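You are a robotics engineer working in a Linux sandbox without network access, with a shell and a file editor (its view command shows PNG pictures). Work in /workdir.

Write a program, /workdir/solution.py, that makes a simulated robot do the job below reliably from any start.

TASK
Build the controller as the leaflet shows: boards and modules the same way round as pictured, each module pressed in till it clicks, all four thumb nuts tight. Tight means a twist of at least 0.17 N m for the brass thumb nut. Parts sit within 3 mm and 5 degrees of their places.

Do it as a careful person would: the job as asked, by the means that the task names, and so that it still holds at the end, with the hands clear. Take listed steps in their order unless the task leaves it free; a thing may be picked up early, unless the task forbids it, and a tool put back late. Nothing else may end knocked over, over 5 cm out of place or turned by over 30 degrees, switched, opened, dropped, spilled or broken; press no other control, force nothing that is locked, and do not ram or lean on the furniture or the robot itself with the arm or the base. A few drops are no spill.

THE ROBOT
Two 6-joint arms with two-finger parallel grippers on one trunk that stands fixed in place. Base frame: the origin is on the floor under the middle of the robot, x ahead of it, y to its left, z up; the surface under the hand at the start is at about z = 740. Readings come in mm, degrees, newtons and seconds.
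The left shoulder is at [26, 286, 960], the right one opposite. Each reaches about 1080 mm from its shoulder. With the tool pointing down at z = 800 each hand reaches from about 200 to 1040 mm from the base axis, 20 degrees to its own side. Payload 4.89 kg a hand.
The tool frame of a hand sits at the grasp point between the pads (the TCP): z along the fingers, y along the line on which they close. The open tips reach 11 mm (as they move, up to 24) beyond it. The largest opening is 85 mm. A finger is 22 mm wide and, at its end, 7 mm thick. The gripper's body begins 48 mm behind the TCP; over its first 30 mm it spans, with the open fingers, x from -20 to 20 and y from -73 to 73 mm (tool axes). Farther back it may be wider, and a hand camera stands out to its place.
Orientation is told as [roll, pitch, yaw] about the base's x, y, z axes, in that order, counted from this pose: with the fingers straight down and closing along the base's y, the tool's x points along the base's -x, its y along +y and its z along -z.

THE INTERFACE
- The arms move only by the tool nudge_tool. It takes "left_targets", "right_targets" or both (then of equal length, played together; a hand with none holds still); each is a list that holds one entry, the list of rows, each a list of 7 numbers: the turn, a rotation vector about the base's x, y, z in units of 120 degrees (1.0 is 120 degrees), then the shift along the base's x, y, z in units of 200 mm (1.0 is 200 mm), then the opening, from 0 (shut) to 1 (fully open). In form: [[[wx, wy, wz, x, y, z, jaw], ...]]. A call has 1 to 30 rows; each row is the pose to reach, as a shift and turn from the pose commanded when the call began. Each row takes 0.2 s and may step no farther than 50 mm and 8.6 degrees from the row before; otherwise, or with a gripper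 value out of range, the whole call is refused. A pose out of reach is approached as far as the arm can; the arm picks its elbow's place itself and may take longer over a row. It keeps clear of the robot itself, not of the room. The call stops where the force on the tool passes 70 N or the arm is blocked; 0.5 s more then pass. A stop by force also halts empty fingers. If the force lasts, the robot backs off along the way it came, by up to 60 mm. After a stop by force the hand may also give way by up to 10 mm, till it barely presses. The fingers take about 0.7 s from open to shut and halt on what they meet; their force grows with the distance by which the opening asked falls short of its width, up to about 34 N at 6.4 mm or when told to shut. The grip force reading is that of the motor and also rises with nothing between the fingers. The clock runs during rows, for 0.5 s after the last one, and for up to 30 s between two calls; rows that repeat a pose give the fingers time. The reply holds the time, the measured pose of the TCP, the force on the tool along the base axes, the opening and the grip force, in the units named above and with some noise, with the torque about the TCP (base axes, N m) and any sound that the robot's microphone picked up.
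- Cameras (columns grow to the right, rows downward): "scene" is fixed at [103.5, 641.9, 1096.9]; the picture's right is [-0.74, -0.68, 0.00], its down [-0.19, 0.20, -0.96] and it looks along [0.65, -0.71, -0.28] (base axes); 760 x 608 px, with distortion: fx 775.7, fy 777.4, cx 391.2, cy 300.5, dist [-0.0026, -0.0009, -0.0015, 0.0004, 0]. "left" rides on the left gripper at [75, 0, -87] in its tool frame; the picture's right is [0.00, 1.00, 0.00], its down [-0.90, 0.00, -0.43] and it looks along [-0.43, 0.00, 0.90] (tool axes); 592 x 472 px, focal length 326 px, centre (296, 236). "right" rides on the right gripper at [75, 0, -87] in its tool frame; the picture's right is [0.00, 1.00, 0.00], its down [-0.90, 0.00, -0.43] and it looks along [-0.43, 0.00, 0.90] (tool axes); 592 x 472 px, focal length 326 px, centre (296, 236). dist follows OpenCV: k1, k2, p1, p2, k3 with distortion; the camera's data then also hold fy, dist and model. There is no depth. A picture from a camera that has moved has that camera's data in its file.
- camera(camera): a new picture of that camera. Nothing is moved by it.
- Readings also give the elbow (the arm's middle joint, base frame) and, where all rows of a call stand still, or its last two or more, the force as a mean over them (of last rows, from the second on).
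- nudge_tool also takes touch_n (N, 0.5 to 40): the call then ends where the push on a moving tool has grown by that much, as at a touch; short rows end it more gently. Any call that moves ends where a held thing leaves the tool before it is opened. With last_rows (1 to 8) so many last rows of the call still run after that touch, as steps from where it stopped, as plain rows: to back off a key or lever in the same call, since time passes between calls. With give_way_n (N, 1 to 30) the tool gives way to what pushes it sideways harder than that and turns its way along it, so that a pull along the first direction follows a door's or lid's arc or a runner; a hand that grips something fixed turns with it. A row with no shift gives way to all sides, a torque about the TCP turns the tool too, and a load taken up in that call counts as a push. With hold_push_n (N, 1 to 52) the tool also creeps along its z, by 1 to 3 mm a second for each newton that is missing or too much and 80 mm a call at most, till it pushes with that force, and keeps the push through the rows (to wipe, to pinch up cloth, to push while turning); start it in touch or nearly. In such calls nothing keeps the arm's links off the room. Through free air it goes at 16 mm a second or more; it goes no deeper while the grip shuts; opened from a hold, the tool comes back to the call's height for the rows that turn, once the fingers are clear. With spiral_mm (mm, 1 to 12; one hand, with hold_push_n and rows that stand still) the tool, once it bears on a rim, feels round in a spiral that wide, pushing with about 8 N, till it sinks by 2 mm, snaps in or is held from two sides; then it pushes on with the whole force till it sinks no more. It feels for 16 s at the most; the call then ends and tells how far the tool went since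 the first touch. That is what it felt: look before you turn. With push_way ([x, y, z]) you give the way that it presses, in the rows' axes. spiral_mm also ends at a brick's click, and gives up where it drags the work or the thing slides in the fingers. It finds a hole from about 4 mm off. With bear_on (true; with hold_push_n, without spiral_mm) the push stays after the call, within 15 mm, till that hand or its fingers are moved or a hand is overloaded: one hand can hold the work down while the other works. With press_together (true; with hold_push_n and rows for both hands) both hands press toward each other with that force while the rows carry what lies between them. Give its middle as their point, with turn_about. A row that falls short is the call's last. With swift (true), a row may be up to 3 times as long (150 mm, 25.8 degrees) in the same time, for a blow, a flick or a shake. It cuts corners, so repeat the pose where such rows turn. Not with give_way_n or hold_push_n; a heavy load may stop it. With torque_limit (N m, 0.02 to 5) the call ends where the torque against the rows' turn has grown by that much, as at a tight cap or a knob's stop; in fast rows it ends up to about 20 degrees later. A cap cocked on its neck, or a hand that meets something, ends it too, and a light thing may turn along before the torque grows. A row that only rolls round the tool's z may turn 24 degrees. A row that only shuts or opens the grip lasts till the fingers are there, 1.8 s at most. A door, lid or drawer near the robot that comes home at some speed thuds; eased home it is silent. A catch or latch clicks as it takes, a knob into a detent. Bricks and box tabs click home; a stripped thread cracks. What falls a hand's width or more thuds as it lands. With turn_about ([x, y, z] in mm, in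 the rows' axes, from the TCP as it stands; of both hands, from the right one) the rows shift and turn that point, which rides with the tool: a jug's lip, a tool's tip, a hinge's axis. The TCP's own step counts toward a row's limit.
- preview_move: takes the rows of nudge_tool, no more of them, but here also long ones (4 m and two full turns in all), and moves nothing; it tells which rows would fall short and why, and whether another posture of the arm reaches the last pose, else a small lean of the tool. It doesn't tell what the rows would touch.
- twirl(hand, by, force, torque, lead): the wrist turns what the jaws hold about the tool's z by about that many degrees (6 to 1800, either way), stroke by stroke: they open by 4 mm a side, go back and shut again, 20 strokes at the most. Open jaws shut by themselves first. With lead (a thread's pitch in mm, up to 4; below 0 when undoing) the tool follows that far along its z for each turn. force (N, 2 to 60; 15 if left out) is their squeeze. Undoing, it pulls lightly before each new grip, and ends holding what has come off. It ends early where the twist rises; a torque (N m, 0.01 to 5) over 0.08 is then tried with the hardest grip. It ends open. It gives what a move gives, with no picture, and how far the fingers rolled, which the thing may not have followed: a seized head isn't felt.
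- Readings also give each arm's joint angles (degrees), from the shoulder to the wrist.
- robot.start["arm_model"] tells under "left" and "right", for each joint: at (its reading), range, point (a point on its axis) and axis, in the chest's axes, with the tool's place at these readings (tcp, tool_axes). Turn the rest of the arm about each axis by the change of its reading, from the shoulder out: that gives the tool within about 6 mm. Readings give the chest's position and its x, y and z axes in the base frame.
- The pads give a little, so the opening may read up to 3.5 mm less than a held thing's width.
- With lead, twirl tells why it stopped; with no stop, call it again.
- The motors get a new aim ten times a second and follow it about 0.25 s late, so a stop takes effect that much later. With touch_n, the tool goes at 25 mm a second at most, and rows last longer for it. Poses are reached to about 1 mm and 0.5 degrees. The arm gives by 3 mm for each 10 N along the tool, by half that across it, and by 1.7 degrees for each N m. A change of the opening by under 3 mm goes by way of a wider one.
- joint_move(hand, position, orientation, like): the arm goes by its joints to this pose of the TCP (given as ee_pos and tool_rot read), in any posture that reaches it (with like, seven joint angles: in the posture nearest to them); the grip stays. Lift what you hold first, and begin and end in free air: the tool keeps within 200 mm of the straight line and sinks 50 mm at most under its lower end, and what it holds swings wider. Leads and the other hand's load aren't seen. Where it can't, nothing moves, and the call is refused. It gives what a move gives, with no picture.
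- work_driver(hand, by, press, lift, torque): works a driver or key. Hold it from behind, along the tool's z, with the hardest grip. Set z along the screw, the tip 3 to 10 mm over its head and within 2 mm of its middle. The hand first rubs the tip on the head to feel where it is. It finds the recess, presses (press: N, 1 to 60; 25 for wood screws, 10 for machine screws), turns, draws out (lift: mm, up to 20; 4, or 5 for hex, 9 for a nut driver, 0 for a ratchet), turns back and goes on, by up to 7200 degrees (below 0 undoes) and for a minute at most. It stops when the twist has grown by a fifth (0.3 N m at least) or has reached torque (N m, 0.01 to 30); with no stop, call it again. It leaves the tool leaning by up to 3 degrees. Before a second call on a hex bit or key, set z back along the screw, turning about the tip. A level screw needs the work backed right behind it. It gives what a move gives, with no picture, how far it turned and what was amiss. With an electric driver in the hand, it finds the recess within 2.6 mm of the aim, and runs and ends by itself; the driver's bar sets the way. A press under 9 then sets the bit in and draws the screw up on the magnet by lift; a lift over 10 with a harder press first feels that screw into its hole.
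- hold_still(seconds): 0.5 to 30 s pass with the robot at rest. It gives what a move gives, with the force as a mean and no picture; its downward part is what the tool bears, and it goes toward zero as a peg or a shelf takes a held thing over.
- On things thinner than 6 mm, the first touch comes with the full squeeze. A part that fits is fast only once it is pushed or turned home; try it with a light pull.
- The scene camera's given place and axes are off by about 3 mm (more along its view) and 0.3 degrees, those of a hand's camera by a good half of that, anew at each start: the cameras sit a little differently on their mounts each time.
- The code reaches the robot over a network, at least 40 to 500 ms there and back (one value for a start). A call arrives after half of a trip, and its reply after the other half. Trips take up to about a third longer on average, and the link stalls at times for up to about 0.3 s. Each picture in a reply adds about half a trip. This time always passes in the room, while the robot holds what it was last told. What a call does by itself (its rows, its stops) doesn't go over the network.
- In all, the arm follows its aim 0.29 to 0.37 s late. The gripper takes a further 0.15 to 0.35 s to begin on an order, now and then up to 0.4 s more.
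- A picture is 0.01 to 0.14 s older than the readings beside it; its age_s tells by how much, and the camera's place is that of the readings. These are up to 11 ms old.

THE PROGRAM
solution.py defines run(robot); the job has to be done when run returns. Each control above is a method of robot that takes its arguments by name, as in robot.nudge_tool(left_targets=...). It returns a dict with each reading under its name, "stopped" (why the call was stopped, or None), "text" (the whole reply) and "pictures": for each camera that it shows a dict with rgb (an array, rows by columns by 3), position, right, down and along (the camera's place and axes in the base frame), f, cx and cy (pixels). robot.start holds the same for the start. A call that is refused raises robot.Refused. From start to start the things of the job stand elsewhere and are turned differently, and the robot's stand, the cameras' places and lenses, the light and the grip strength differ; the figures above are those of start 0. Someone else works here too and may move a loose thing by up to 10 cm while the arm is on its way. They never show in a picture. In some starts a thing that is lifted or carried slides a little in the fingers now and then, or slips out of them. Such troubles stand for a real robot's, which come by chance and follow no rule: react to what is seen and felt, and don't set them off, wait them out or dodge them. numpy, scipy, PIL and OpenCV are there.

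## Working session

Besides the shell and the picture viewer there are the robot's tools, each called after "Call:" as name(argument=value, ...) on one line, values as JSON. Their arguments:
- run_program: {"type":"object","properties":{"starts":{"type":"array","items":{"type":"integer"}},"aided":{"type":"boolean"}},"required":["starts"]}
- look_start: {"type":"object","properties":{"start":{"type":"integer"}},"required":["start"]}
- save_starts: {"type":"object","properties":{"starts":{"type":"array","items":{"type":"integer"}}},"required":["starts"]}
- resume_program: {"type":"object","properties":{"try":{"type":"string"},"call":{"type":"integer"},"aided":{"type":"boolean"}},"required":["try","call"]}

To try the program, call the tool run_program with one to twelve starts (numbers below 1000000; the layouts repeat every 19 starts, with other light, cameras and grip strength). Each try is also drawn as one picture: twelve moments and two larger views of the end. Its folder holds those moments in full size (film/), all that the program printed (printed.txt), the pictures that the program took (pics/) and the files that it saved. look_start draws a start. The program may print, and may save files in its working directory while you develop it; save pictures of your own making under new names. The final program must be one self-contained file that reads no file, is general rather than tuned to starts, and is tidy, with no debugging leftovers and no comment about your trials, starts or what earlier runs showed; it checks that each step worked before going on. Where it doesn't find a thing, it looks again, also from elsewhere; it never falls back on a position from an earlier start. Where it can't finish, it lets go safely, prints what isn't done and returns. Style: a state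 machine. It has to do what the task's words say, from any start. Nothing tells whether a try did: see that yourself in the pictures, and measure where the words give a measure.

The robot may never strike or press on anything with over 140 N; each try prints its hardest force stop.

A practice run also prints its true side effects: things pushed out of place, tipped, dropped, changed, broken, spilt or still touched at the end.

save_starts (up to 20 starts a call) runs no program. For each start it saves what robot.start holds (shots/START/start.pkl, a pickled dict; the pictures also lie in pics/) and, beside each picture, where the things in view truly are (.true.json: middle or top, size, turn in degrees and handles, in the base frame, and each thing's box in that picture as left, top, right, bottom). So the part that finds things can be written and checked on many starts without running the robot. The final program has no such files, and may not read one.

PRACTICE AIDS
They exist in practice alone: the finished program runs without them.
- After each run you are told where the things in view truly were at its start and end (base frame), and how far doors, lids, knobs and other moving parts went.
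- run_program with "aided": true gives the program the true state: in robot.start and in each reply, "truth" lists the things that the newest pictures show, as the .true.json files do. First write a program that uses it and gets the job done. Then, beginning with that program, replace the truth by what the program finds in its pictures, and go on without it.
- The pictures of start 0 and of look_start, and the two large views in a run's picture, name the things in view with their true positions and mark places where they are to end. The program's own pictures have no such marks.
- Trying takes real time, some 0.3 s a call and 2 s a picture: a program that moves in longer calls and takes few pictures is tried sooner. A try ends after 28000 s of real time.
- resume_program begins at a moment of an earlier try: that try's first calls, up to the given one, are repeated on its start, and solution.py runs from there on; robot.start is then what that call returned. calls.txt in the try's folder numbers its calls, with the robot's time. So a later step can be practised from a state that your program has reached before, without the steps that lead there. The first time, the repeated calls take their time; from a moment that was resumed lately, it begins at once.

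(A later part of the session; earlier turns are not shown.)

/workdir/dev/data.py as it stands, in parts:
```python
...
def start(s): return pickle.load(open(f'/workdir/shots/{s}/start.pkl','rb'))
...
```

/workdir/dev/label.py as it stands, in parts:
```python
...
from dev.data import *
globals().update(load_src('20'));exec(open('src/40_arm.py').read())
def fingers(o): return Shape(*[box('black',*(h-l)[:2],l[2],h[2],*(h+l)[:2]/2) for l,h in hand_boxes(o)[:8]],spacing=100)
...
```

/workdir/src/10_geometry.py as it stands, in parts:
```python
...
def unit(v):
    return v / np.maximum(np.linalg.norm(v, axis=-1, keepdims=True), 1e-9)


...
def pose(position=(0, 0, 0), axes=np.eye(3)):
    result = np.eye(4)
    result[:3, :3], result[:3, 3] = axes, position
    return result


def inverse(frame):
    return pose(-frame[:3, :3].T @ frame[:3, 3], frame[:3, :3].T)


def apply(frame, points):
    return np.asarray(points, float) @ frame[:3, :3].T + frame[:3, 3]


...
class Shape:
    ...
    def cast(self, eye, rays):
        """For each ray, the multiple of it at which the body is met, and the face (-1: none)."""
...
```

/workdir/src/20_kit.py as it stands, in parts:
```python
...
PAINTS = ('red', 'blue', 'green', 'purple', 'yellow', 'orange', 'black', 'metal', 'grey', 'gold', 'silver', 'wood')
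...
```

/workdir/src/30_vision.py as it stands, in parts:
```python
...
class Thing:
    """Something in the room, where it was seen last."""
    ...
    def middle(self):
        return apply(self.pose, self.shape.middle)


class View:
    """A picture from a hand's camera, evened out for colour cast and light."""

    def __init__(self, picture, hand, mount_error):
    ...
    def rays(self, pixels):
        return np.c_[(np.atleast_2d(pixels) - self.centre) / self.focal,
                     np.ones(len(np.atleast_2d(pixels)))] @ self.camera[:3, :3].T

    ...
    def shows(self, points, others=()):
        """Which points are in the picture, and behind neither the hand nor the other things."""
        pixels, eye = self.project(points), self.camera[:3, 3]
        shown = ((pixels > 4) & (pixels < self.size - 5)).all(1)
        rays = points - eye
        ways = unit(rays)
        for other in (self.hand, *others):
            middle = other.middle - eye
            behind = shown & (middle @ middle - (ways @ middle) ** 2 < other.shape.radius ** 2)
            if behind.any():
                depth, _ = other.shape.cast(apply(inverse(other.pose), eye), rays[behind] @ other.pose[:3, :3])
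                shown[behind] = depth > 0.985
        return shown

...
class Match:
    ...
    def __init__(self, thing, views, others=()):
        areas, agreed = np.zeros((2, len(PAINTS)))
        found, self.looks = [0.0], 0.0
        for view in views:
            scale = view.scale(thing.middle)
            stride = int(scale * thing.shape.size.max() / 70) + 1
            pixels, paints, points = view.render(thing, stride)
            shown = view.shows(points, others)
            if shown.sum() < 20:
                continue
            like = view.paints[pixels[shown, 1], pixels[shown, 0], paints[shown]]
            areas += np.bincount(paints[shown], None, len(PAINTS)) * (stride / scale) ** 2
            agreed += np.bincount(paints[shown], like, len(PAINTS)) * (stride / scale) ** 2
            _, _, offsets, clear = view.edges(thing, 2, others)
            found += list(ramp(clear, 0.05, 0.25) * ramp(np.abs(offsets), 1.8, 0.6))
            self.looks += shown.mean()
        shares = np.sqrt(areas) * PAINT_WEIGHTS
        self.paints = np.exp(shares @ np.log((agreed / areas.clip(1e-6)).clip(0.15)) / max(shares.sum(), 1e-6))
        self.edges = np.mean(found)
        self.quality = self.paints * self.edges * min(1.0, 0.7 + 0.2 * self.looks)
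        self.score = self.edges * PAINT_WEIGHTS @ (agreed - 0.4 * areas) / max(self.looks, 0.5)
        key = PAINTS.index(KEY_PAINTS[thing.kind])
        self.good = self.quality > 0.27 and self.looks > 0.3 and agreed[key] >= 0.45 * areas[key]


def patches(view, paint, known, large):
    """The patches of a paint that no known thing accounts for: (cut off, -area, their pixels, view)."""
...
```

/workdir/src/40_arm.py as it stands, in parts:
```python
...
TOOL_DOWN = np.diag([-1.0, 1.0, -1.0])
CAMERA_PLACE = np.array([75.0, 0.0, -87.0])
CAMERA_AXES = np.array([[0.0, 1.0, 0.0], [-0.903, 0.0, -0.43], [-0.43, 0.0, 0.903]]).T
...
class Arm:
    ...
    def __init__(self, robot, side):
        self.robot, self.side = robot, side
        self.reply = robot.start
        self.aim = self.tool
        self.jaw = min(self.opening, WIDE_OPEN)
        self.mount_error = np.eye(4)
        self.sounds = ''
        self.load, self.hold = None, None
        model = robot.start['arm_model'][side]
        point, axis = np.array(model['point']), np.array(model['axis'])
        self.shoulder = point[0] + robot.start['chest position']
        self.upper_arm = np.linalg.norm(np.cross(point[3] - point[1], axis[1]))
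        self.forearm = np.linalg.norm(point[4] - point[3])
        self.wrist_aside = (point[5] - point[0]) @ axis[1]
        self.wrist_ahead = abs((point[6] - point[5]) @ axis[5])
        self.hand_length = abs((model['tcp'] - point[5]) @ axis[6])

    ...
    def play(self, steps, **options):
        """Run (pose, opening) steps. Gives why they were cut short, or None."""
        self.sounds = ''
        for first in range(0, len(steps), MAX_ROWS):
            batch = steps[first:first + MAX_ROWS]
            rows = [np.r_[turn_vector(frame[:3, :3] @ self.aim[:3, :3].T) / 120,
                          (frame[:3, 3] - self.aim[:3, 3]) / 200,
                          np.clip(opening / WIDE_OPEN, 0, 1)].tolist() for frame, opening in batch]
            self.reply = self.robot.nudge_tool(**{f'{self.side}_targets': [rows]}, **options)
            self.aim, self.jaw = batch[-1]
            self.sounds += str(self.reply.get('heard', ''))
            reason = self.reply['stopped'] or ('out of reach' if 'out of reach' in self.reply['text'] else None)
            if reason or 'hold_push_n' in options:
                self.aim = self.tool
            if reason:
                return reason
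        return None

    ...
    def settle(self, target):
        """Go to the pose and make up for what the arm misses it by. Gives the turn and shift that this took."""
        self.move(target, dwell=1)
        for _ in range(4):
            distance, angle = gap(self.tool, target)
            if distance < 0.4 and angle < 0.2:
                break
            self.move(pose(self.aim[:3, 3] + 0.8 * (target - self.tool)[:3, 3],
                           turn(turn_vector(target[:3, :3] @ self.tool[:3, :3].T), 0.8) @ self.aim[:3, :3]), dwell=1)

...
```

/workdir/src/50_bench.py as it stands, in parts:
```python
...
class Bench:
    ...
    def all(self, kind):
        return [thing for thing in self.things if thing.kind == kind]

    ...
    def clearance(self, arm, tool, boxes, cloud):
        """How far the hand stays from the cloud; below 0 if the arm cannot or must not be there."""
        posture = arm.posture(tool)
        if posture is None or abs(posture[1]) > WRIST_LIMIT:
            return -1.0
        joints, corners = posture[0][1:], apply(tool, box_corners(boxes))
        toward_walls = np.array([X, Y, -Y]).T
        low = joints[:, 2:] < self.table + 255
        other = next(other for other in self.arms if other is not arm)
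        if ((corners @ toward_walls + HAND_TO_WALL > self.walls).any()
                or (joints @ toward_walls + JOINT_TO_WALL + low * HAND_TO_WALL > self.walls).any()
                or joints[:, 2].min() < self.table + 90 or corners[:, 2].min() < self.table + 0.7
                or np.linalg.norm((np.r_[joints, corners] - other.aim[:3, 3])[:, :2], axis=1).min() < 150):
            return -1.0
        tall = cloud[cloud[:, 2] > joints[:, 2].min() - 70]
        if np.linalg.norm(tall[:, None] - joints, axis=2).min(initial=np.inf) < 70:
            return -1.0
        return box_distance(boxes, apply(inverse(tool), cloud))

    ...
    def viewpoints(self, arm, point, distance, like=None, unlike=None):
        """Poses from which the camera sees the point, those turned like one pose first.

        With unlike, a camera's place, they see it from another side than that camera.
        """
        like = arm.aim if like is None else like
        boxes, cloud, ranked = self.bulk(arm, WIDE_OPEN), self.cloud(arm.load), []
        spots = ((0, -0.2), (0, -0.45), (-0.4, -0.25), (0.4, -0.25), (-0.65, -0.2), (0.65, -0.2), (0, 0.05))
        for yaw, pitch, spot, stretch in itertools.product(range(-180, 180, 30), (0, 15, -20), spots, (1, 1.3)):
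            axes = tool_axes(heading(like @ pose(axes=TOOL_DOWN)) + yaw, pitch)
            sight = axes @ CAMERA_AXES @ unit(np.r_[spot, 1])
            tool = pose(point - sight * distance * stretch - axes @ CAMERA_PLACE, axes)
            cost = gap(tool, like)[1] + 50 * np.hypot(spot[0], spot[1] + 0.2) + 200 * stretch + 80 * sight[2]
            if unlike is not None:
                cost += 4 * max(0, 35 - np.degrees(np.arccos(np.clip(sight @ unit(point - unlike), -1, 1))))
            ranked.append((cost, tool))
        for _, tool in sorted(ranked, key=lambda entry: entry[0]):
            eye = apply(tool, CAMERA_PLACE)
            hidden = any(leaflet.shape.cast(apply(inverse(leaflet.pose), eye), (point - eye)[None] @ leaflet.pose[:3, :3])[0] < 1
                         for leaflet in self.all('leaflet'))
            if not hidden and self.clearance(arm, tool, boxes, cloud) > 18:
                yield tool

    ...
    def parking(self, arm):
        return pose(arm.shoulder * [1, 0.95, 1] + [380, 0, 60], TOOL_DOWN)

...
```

```bash
cd /workdir && export OMP_NUM_THREADS=1 && time python -m dev.tfind
```

```text
1: 31s tray[ 679. -200.  740.] -90 (0.91,0.83)
   MISSED processor [741.0, 92.0, 750.0] 0
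   extra processor [1146.  223.  751.] tilt 148 (0.94,0.59) 1.0
2: 13s leaflet[846.  76. 745.] -91 (0.69,0.88) tray[ 679. -201.  740.] -90 (0.89,0.84)
3: 26s tray[ 628. -249.  740.] -102 (0.92,0.83)
   off base [-0.9  0.   6.1] yaw -0 tilt 0/0 (0.85,0.88) 1.9
4: 22s leaflet[954.  82. 743.] -89 (0.66,0.88) tray[ 778. -200.  740.] -90 (0.92,0.79)
   MISSED processor [1027.0, -255.0, 750.0] 0
   extra processor [910. 638. 754.] tilt 173 (0.69,0.72) 0.3
5: 16s leaflet[951. 104. 742.] -90 (0.66,0.87) tray[ 785. -195.  740.] -88 (0.91,0.81)
6: 27s leaflet[892.  64. 742.] -90 (0.69,0.89) tray[ 728. -200.  739.] -90 (0.90,0.75)
   off base [-3.4  0.4  3.8] yaw -0 tilt 0/0 (0.84,0.92) 1.0
   off spacer [ 3.   1.6 -2.2] yaw 0 tilt 1/0 (0.79,0.89) 3.0
   off plug [-2.5 -0.   1.3] yaw 2 tilt 3/0 (0.66,0.68) 2.2
7: 24s leaflet[927. 115. 744.] -89 (0.65,0.87) tray[ 778. -201.  739.] -90 (0.90,0.84)
   off processor [-0.7 -2.9 -1.1] yaw -179 tilt 175/0 (0.60,0.66) 2.9
8: 45s leaflet[851.  61. 746.] -89 (0.66,0.79) tray[ 679. -200.  739.] -90 (0.89,0.72)
   MISSED base [604.0, 58.0, 775.0] 0
   off nut [ 2.7  0.2 -0.4] yaw 0 tilt 9/30 (0.53,0.58) 3.0
10: 39s tray[ 696. -186.  740.] -91 (0.90,0.81)
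   extra nut [ 809. -202.  752.] tilt 10 (0.72,0.86) 2.2
12: 42s tray[ 628. -251.  739.] -90 (0.94,0.74)
   MISSED processor [408.0, -199.0, 750.0] 0
   extra processor [497. 323. 751.] tilt 171 (0.93,0.56) 2.8
13: 19s leaflet[848.  39. 745.] -90 (0.67,0.87) tray[ 678. -200.  740.] -90 (0.91,0.83)
   off spacer [ 2.5  0.6 -2.1] yaw 0 tilt 0/0 (0.94,0.86) 3.0
   off nut [ 1.3 -0.9  1. ] yaw -0 tilt 7/17 (0.80,0.80) 2.3
14: 48s tray[ 678. -250.  740.] -90 (0.90,0.82)
   off logic board [-2.3 -1.1 -0.5] yaw -0 tilt 0/0 (0.77,0.88) 2.8
15: 32s tray[ 728. -200.  741.] -90 (0.90,0.80)
   off base [-0.7 -1.2  5.8] yaw -0 tilt 0/0 (0.85,0.92) 1.8
   extra nut [ 754. -321.  752.] tilt 30 (0.81,0.86) 2.3
16: 15s leaflet[842.  78. 745.] -90 (0.66,0.87) tray[ 679. -200.  740.] -90 (0.91,0.78)
   extra nut [ 563. -258.  752.] tilt 9 (0.77,0.83) 3.0
17: 31s leaflet[839.  72. 743.] -92 (0.69,0.87) tray[ 678. -200.  740.] -90 (0.88,0.66)
   off processor [-0.5  2.1  1.5] yaw 17 tilt 85/87 (0.71,0.66) 2.2
18: 22s leaflet[892.  26. 736.] -87 (0.65,0.70) tray[ 727. -250.  739.] -90 (0.90,0.74)
   extra nut [ 659. -127.  746.] tilt 10 (0.71,0.72) 3.0
[ 0.9  0.7  2.2  0.7  0.8  0.2  1.8  4.   0.7  1.8 13.3]
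base 15 [[0.74, 0.76, 0.83], [0.75, 0.87, 0.92]]
power board 16 [[0.86, 0.87, 0.89], [0.84, 0.88, 0.91]]
logic board 16 [[0.73, 0.75, 0.78], [0.78, 0.82, 0.86]]
driver 32 [[0.47, 0.49, 0.55], [0.8, 0.83, 0.87]]
fuse 16 [[0.64, 0.81, 0.86], [0.72, 0.76, 0.86]]
relay 16 [[0.69, 0.69, 0.77], [0.75, 0.83, 0.88]]
spacer 64 [[0.7, 0.79, 0.86], [0.64, 0.69, 0.8]]
nut 20 [[0.53, 0.69, 0.78], [0.58, 0.8, 0.88]]
radio 16 [[0.7, 0.72, 0.74], [0.78, 0.84, 0.88]]
processor 13 [[0.5, 0.55, 0.65], [0.66, 0.68, 0.76]]
plug 32 [[0.56, 0.62, 0.67], [0.68, 0.8, 0.87]]
real	4m14.756s
user	7m38.468s
sys	0m1.668s
```

View /workdir/start0/pics/000_scene.png

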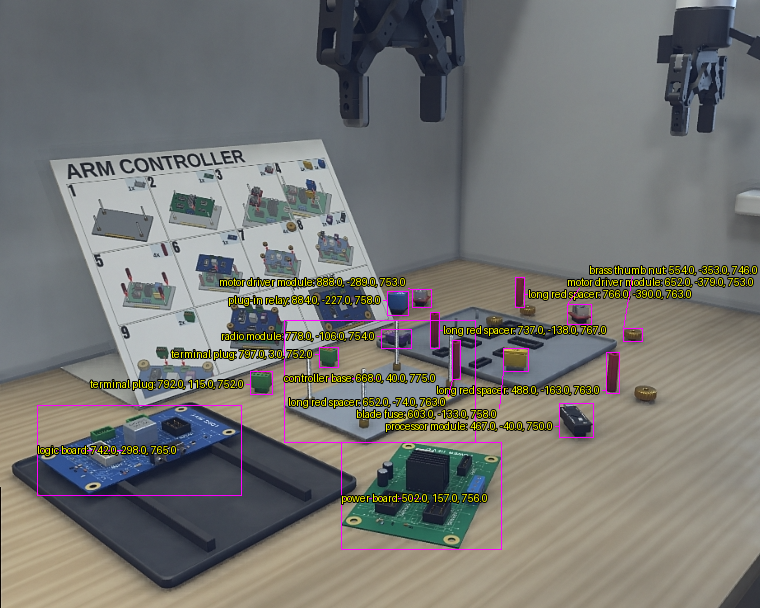

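```bash
cd /workdir && python - <<'EOF'
import re
def sub(f,a,b,n=1):
    s=open(f).read(); assert s.count(a)>=1,(f,a); open(f,'w').write(s.replace(a,b) if n==0 else s.replace(a,b,n))
V='src/30_vision.py'
sub(V,"""        self.good = self.quality > 0.27 and self.looks > 0.3 and agreed[key] >= 0.45 * areas[key]
""","""        self.good = self.quality > 0.27 and self.looks > 0.3 and agreed[key] >= 0.45 * areas[key]
        if agreed[PAINTS.index('black')] > 0.97 * agreed.sum():
            self.quality *= 0.5
""")
A='src/40_arm.py'
sub(A,"""        self.sounds = ''
        for first in""","""        for first in""")
sub(A,"""Go to the pose and make up for what the arm misses it by. Gives the turn and shift that this took.""","Go to the pose and make up for what the arm misses it by.")
B='src/50_bench.py'
sub(B,"- other.aim[:3, 3])[:, :2]","- self.parking(other)[:3, 3])[:, :2]")
sub(B,"return pose(arm.shoulder * [1, 0.95, 1] + [380, 0, 60], TOOL_DOWN)","return pose(arm.shoulder * [1, 1.25, 1] + [330, 0, 90], TOOL_DOWN)")
sub(B,"""        for yaw, pitch, spot, stretch in""","""        if arm.load:
            load = Thing(arm.load.kind, arm.hold)
            spots = [spot for spot in spots if not load.hides(
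                CAMERA_PLACE, CAMERA_PLACE + 300 * (np.r_[spot, 1] + 0.12 * np.array([X, Y, -X, -Y])) @ CAMERA_AXES.T).any()]
        for yaw, pitch, spot, stretch in""")
sub(B,"""            eye = apply(tool, CAMERA_PLACE)
            hidden = any(leaflet.shape.cast(apply(inverse(leaflet.pose), eye), (point - eye)[None] @ leaflet.pose[:3, :3])[0] < 1
                         for leaflet in self.all('leaflet'))
""","""            hidden = any(leaflet.hides(apply(tool, CAMERA_PLACE), point[None]) for leaflet in self.all('leaflet'))
""")
sub(V,"""        return apply(self.pose, self.shape.middle)

""","""        return apply(self.pose, self.shape.middle)

    def hides(self, eye, points):
        return self.shape.cast(apply(inverse(self.pose), eye), (points - eye) @ self.pose[:3, :3])[0] < 0.985

""")
sub(V,"""        rays = points - eye
        ways = unit(rays)
""","""        ways = unit(points - eye)
""")
sub(V,"""                depth, _ = other.shape.cast(apply(inverse(other.pose), eye), rays[behind] @ other.pose[:3, :3])
                shown[behind] = depth > 0.985
""","""                shown[behind] = ~other.hides(eye, points[behind])
""")
EOF
cat > dev/ed.py <<'EOF'
import glob
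def sub(f,a,b,n=1):
    f=glob.glob(f'/workdir/src/{f}*')[0] if f[0].isdigit() else f
    s=open(f).read(); assert s.count(a)==1 or (n==0 and a in s),(f,s.count(a),a); open(f,'w').write(s.replace(a,b))
def between(f,a,b,new):
    """replace from the start of a up to (not including) b"""
    f=glob.glob(f'/workdir/src/{f}*')[0] if f[0].isdigit() else f
    s=open(f).read(); assert s.count(a)==1,(f,s.count(a),a); i=s.index(a); j=s.index(b,i+1) if b else len(s); open(f,'w').write(s[:i]+new+s[j:])
EOF
grep -h -i -E "twirl|twist|snap" runs/006_start0/printed.txt runs/005_start0/printed.txt | cut -c1-900 | tail -12; python - <<'EOF'
import pickle,glob
for s in range(19):
    d=pickle.load(open(f'/workdir/shots/{s}/start.pkl','rb'));print(s,d['left_ee_pos'],d['right_ee_pos'],d['left_tool_rot'],end=' | ')
EOF
```

```text
twirl t 370.2 cmd [626.8 -32.3 836.8] pos [626.8, -32.3, 836.8] [-0.9, -0.2, -0.3] F [-0.5, 0.5, 0.5] M [0.0, 0.0, 0.04] w 35.3 0.1 stop None ['fingers rolled: 720.0', 'strokes: 6', [0.08, 0.31, -0.16]]
twirl t 421.9 cmd [626.1 -32.3 835.8] pos [626.1, -32.3, 835.8] [-1.4, -0.5, -0.2] F [0.0, 0.8, 0.7] M [-0.04, 0.02, 0.02] w 35.3 0.2 stop None ['fingers rolled: 720.0', 'strokes: 6', [-0.04, 0.16, 0.11]]
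twirl t 474.8 cmd [626.4 -32.1 834.5] pos [626.4, -32.1, 834.5] [-1.5, -0.6, -0.6] F [0.0, 0.0, 0.7] M [0.0, 0.01, 0.03] w 35.3 0.1 stop None ['fingers rolled: 720.0', 'strokes: 6', [-0.06, -0.06, -0.12]]
twirl t 489.3 cmd [626.3 -32.2 834.6] pos [626.3, -32.2, 834.6] [-1.6, 0.3, 28.1] F [-0.1, 0.0, -0.2] M [0.0, 0.01, -0.01] w 35.3 0.1 stop the twist at the wrist rose to the torque asked for ['fingers rolled: 26.0', 'strokes: 2', [-0.06, -0.17, 0.01]]
push t 49.8 cmd [688.6  82.2 794.7] pos [688.9, 82.4, 798.9] [0.1, 0.0, 90.0] F [-3.0, -0.9, 8.5] M [-0.03, 0.06, -0.03] w 18.2 33.9 stop None ['heard: snap', [-2.27, -1.78, 8.42]]
push t 91.6 cmd [645.3  -2.8 794.8] pos [645.6, -2.6, 797.9] [0.1, -0.1, -90.0] F [-2.0, -0.8, 9.8] M [-0.06, 0.03, 0.01] w 8.6 33.7 stop None ['heard: snap', [-0.81, -0.59, 7.82]]
push t 136.8 cmd [688.   -2.8 799.4] pos [687.9, -2.8, 803.0] [0.1, -0.1, -90.0] F [-0.7, -1.2, 8.7] M [-0.02, 0.05, -0.01] w 20.7 34.1 stop None ['heard: snap', [-1.24, -1.15, 7.98]]
0 [537.1, 160.0, 1069.3] [538.3, -454.0, 1029.2] [0.0, 0.0, 0.0] | 1 [545.0, 130.5, 1062.2] [450.9, -333.0, 1076.2] [0.0, 0.0, 0.1] | 2 [556.0, 70.0, 1041.0] [433.9, -354.8, 1090.8] [0.0, 0.0, 0.0] | 3 [612.0, -34.8, 990.6] [421.3, -433.4, 1093.8] [0.0, 0.0, 0.0] | 4 [562.9, 242.3, 1094.7] [709.7, -374.5, 1021.0] [0.0, 0.0, 0.1] | 5 [649.2, 201.0, 1049.7] [639.5, -401.0, 1092.4] [0.0, 0.0, 0.0] | 6 [543.5, 137.6, 1073.2] [528.6, -346.9, 999.7] [0.0, 0.0, 0.1] | 7 [543.7, 135.5, 1042.1] [517.0, -329.7, 1028.9] [0.0, 0.0, 0.0] | 8 [522.8, 202.3, 1086.0] [589.8, -262.0, 1083.7] [0.0, 0.0, 0.0] | 9 [696.7, 328.8, 1019.4] [634.3, -261.5, 1008.1] [0.0, 0.0, 0.0] | 10 [536.0, 163.5, 999.9] [631.9, -302.3, 1075.9] [0.0, 0.0, 0.0] | 11 [645.9, 30.8, 1001.4] [498.1, -428.3, 999.6] [0.0, 0.0, 0.0]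 | 12 [558.3, 48.1, 1062.7] [629.3, -426.9, 1031.0] [0.0, 0.0, 0.0] | 13 [551.2, 102.4, 1097.5] [410.9, -381.2, 1002.6] [0.0, 0.0, 0.0] | 14 [555.2, 77.8, 1011.7] [468.3, -379.1, 1017.9] [0.0, 0.0, 0.0] | 15 [680.0, 232.3, 1026.2] [578.3, -372.8, 1026.2] [0.0, 0.0, 0.0] | 16 [553.8, 84.1, 1046.5] [473.3, -412.2, 1067.9] [0.0, 0.0, 0.0] | 17 [546.8, 122.8, 1079.3] [444.5, -341.3, 1087.6] [0.0, 0.0, 0.1] | 18 [595.5, 46.5, 1014.3] [485.3, -394.1, 997.6] [0.0, 0.0, 0.0] | 
```

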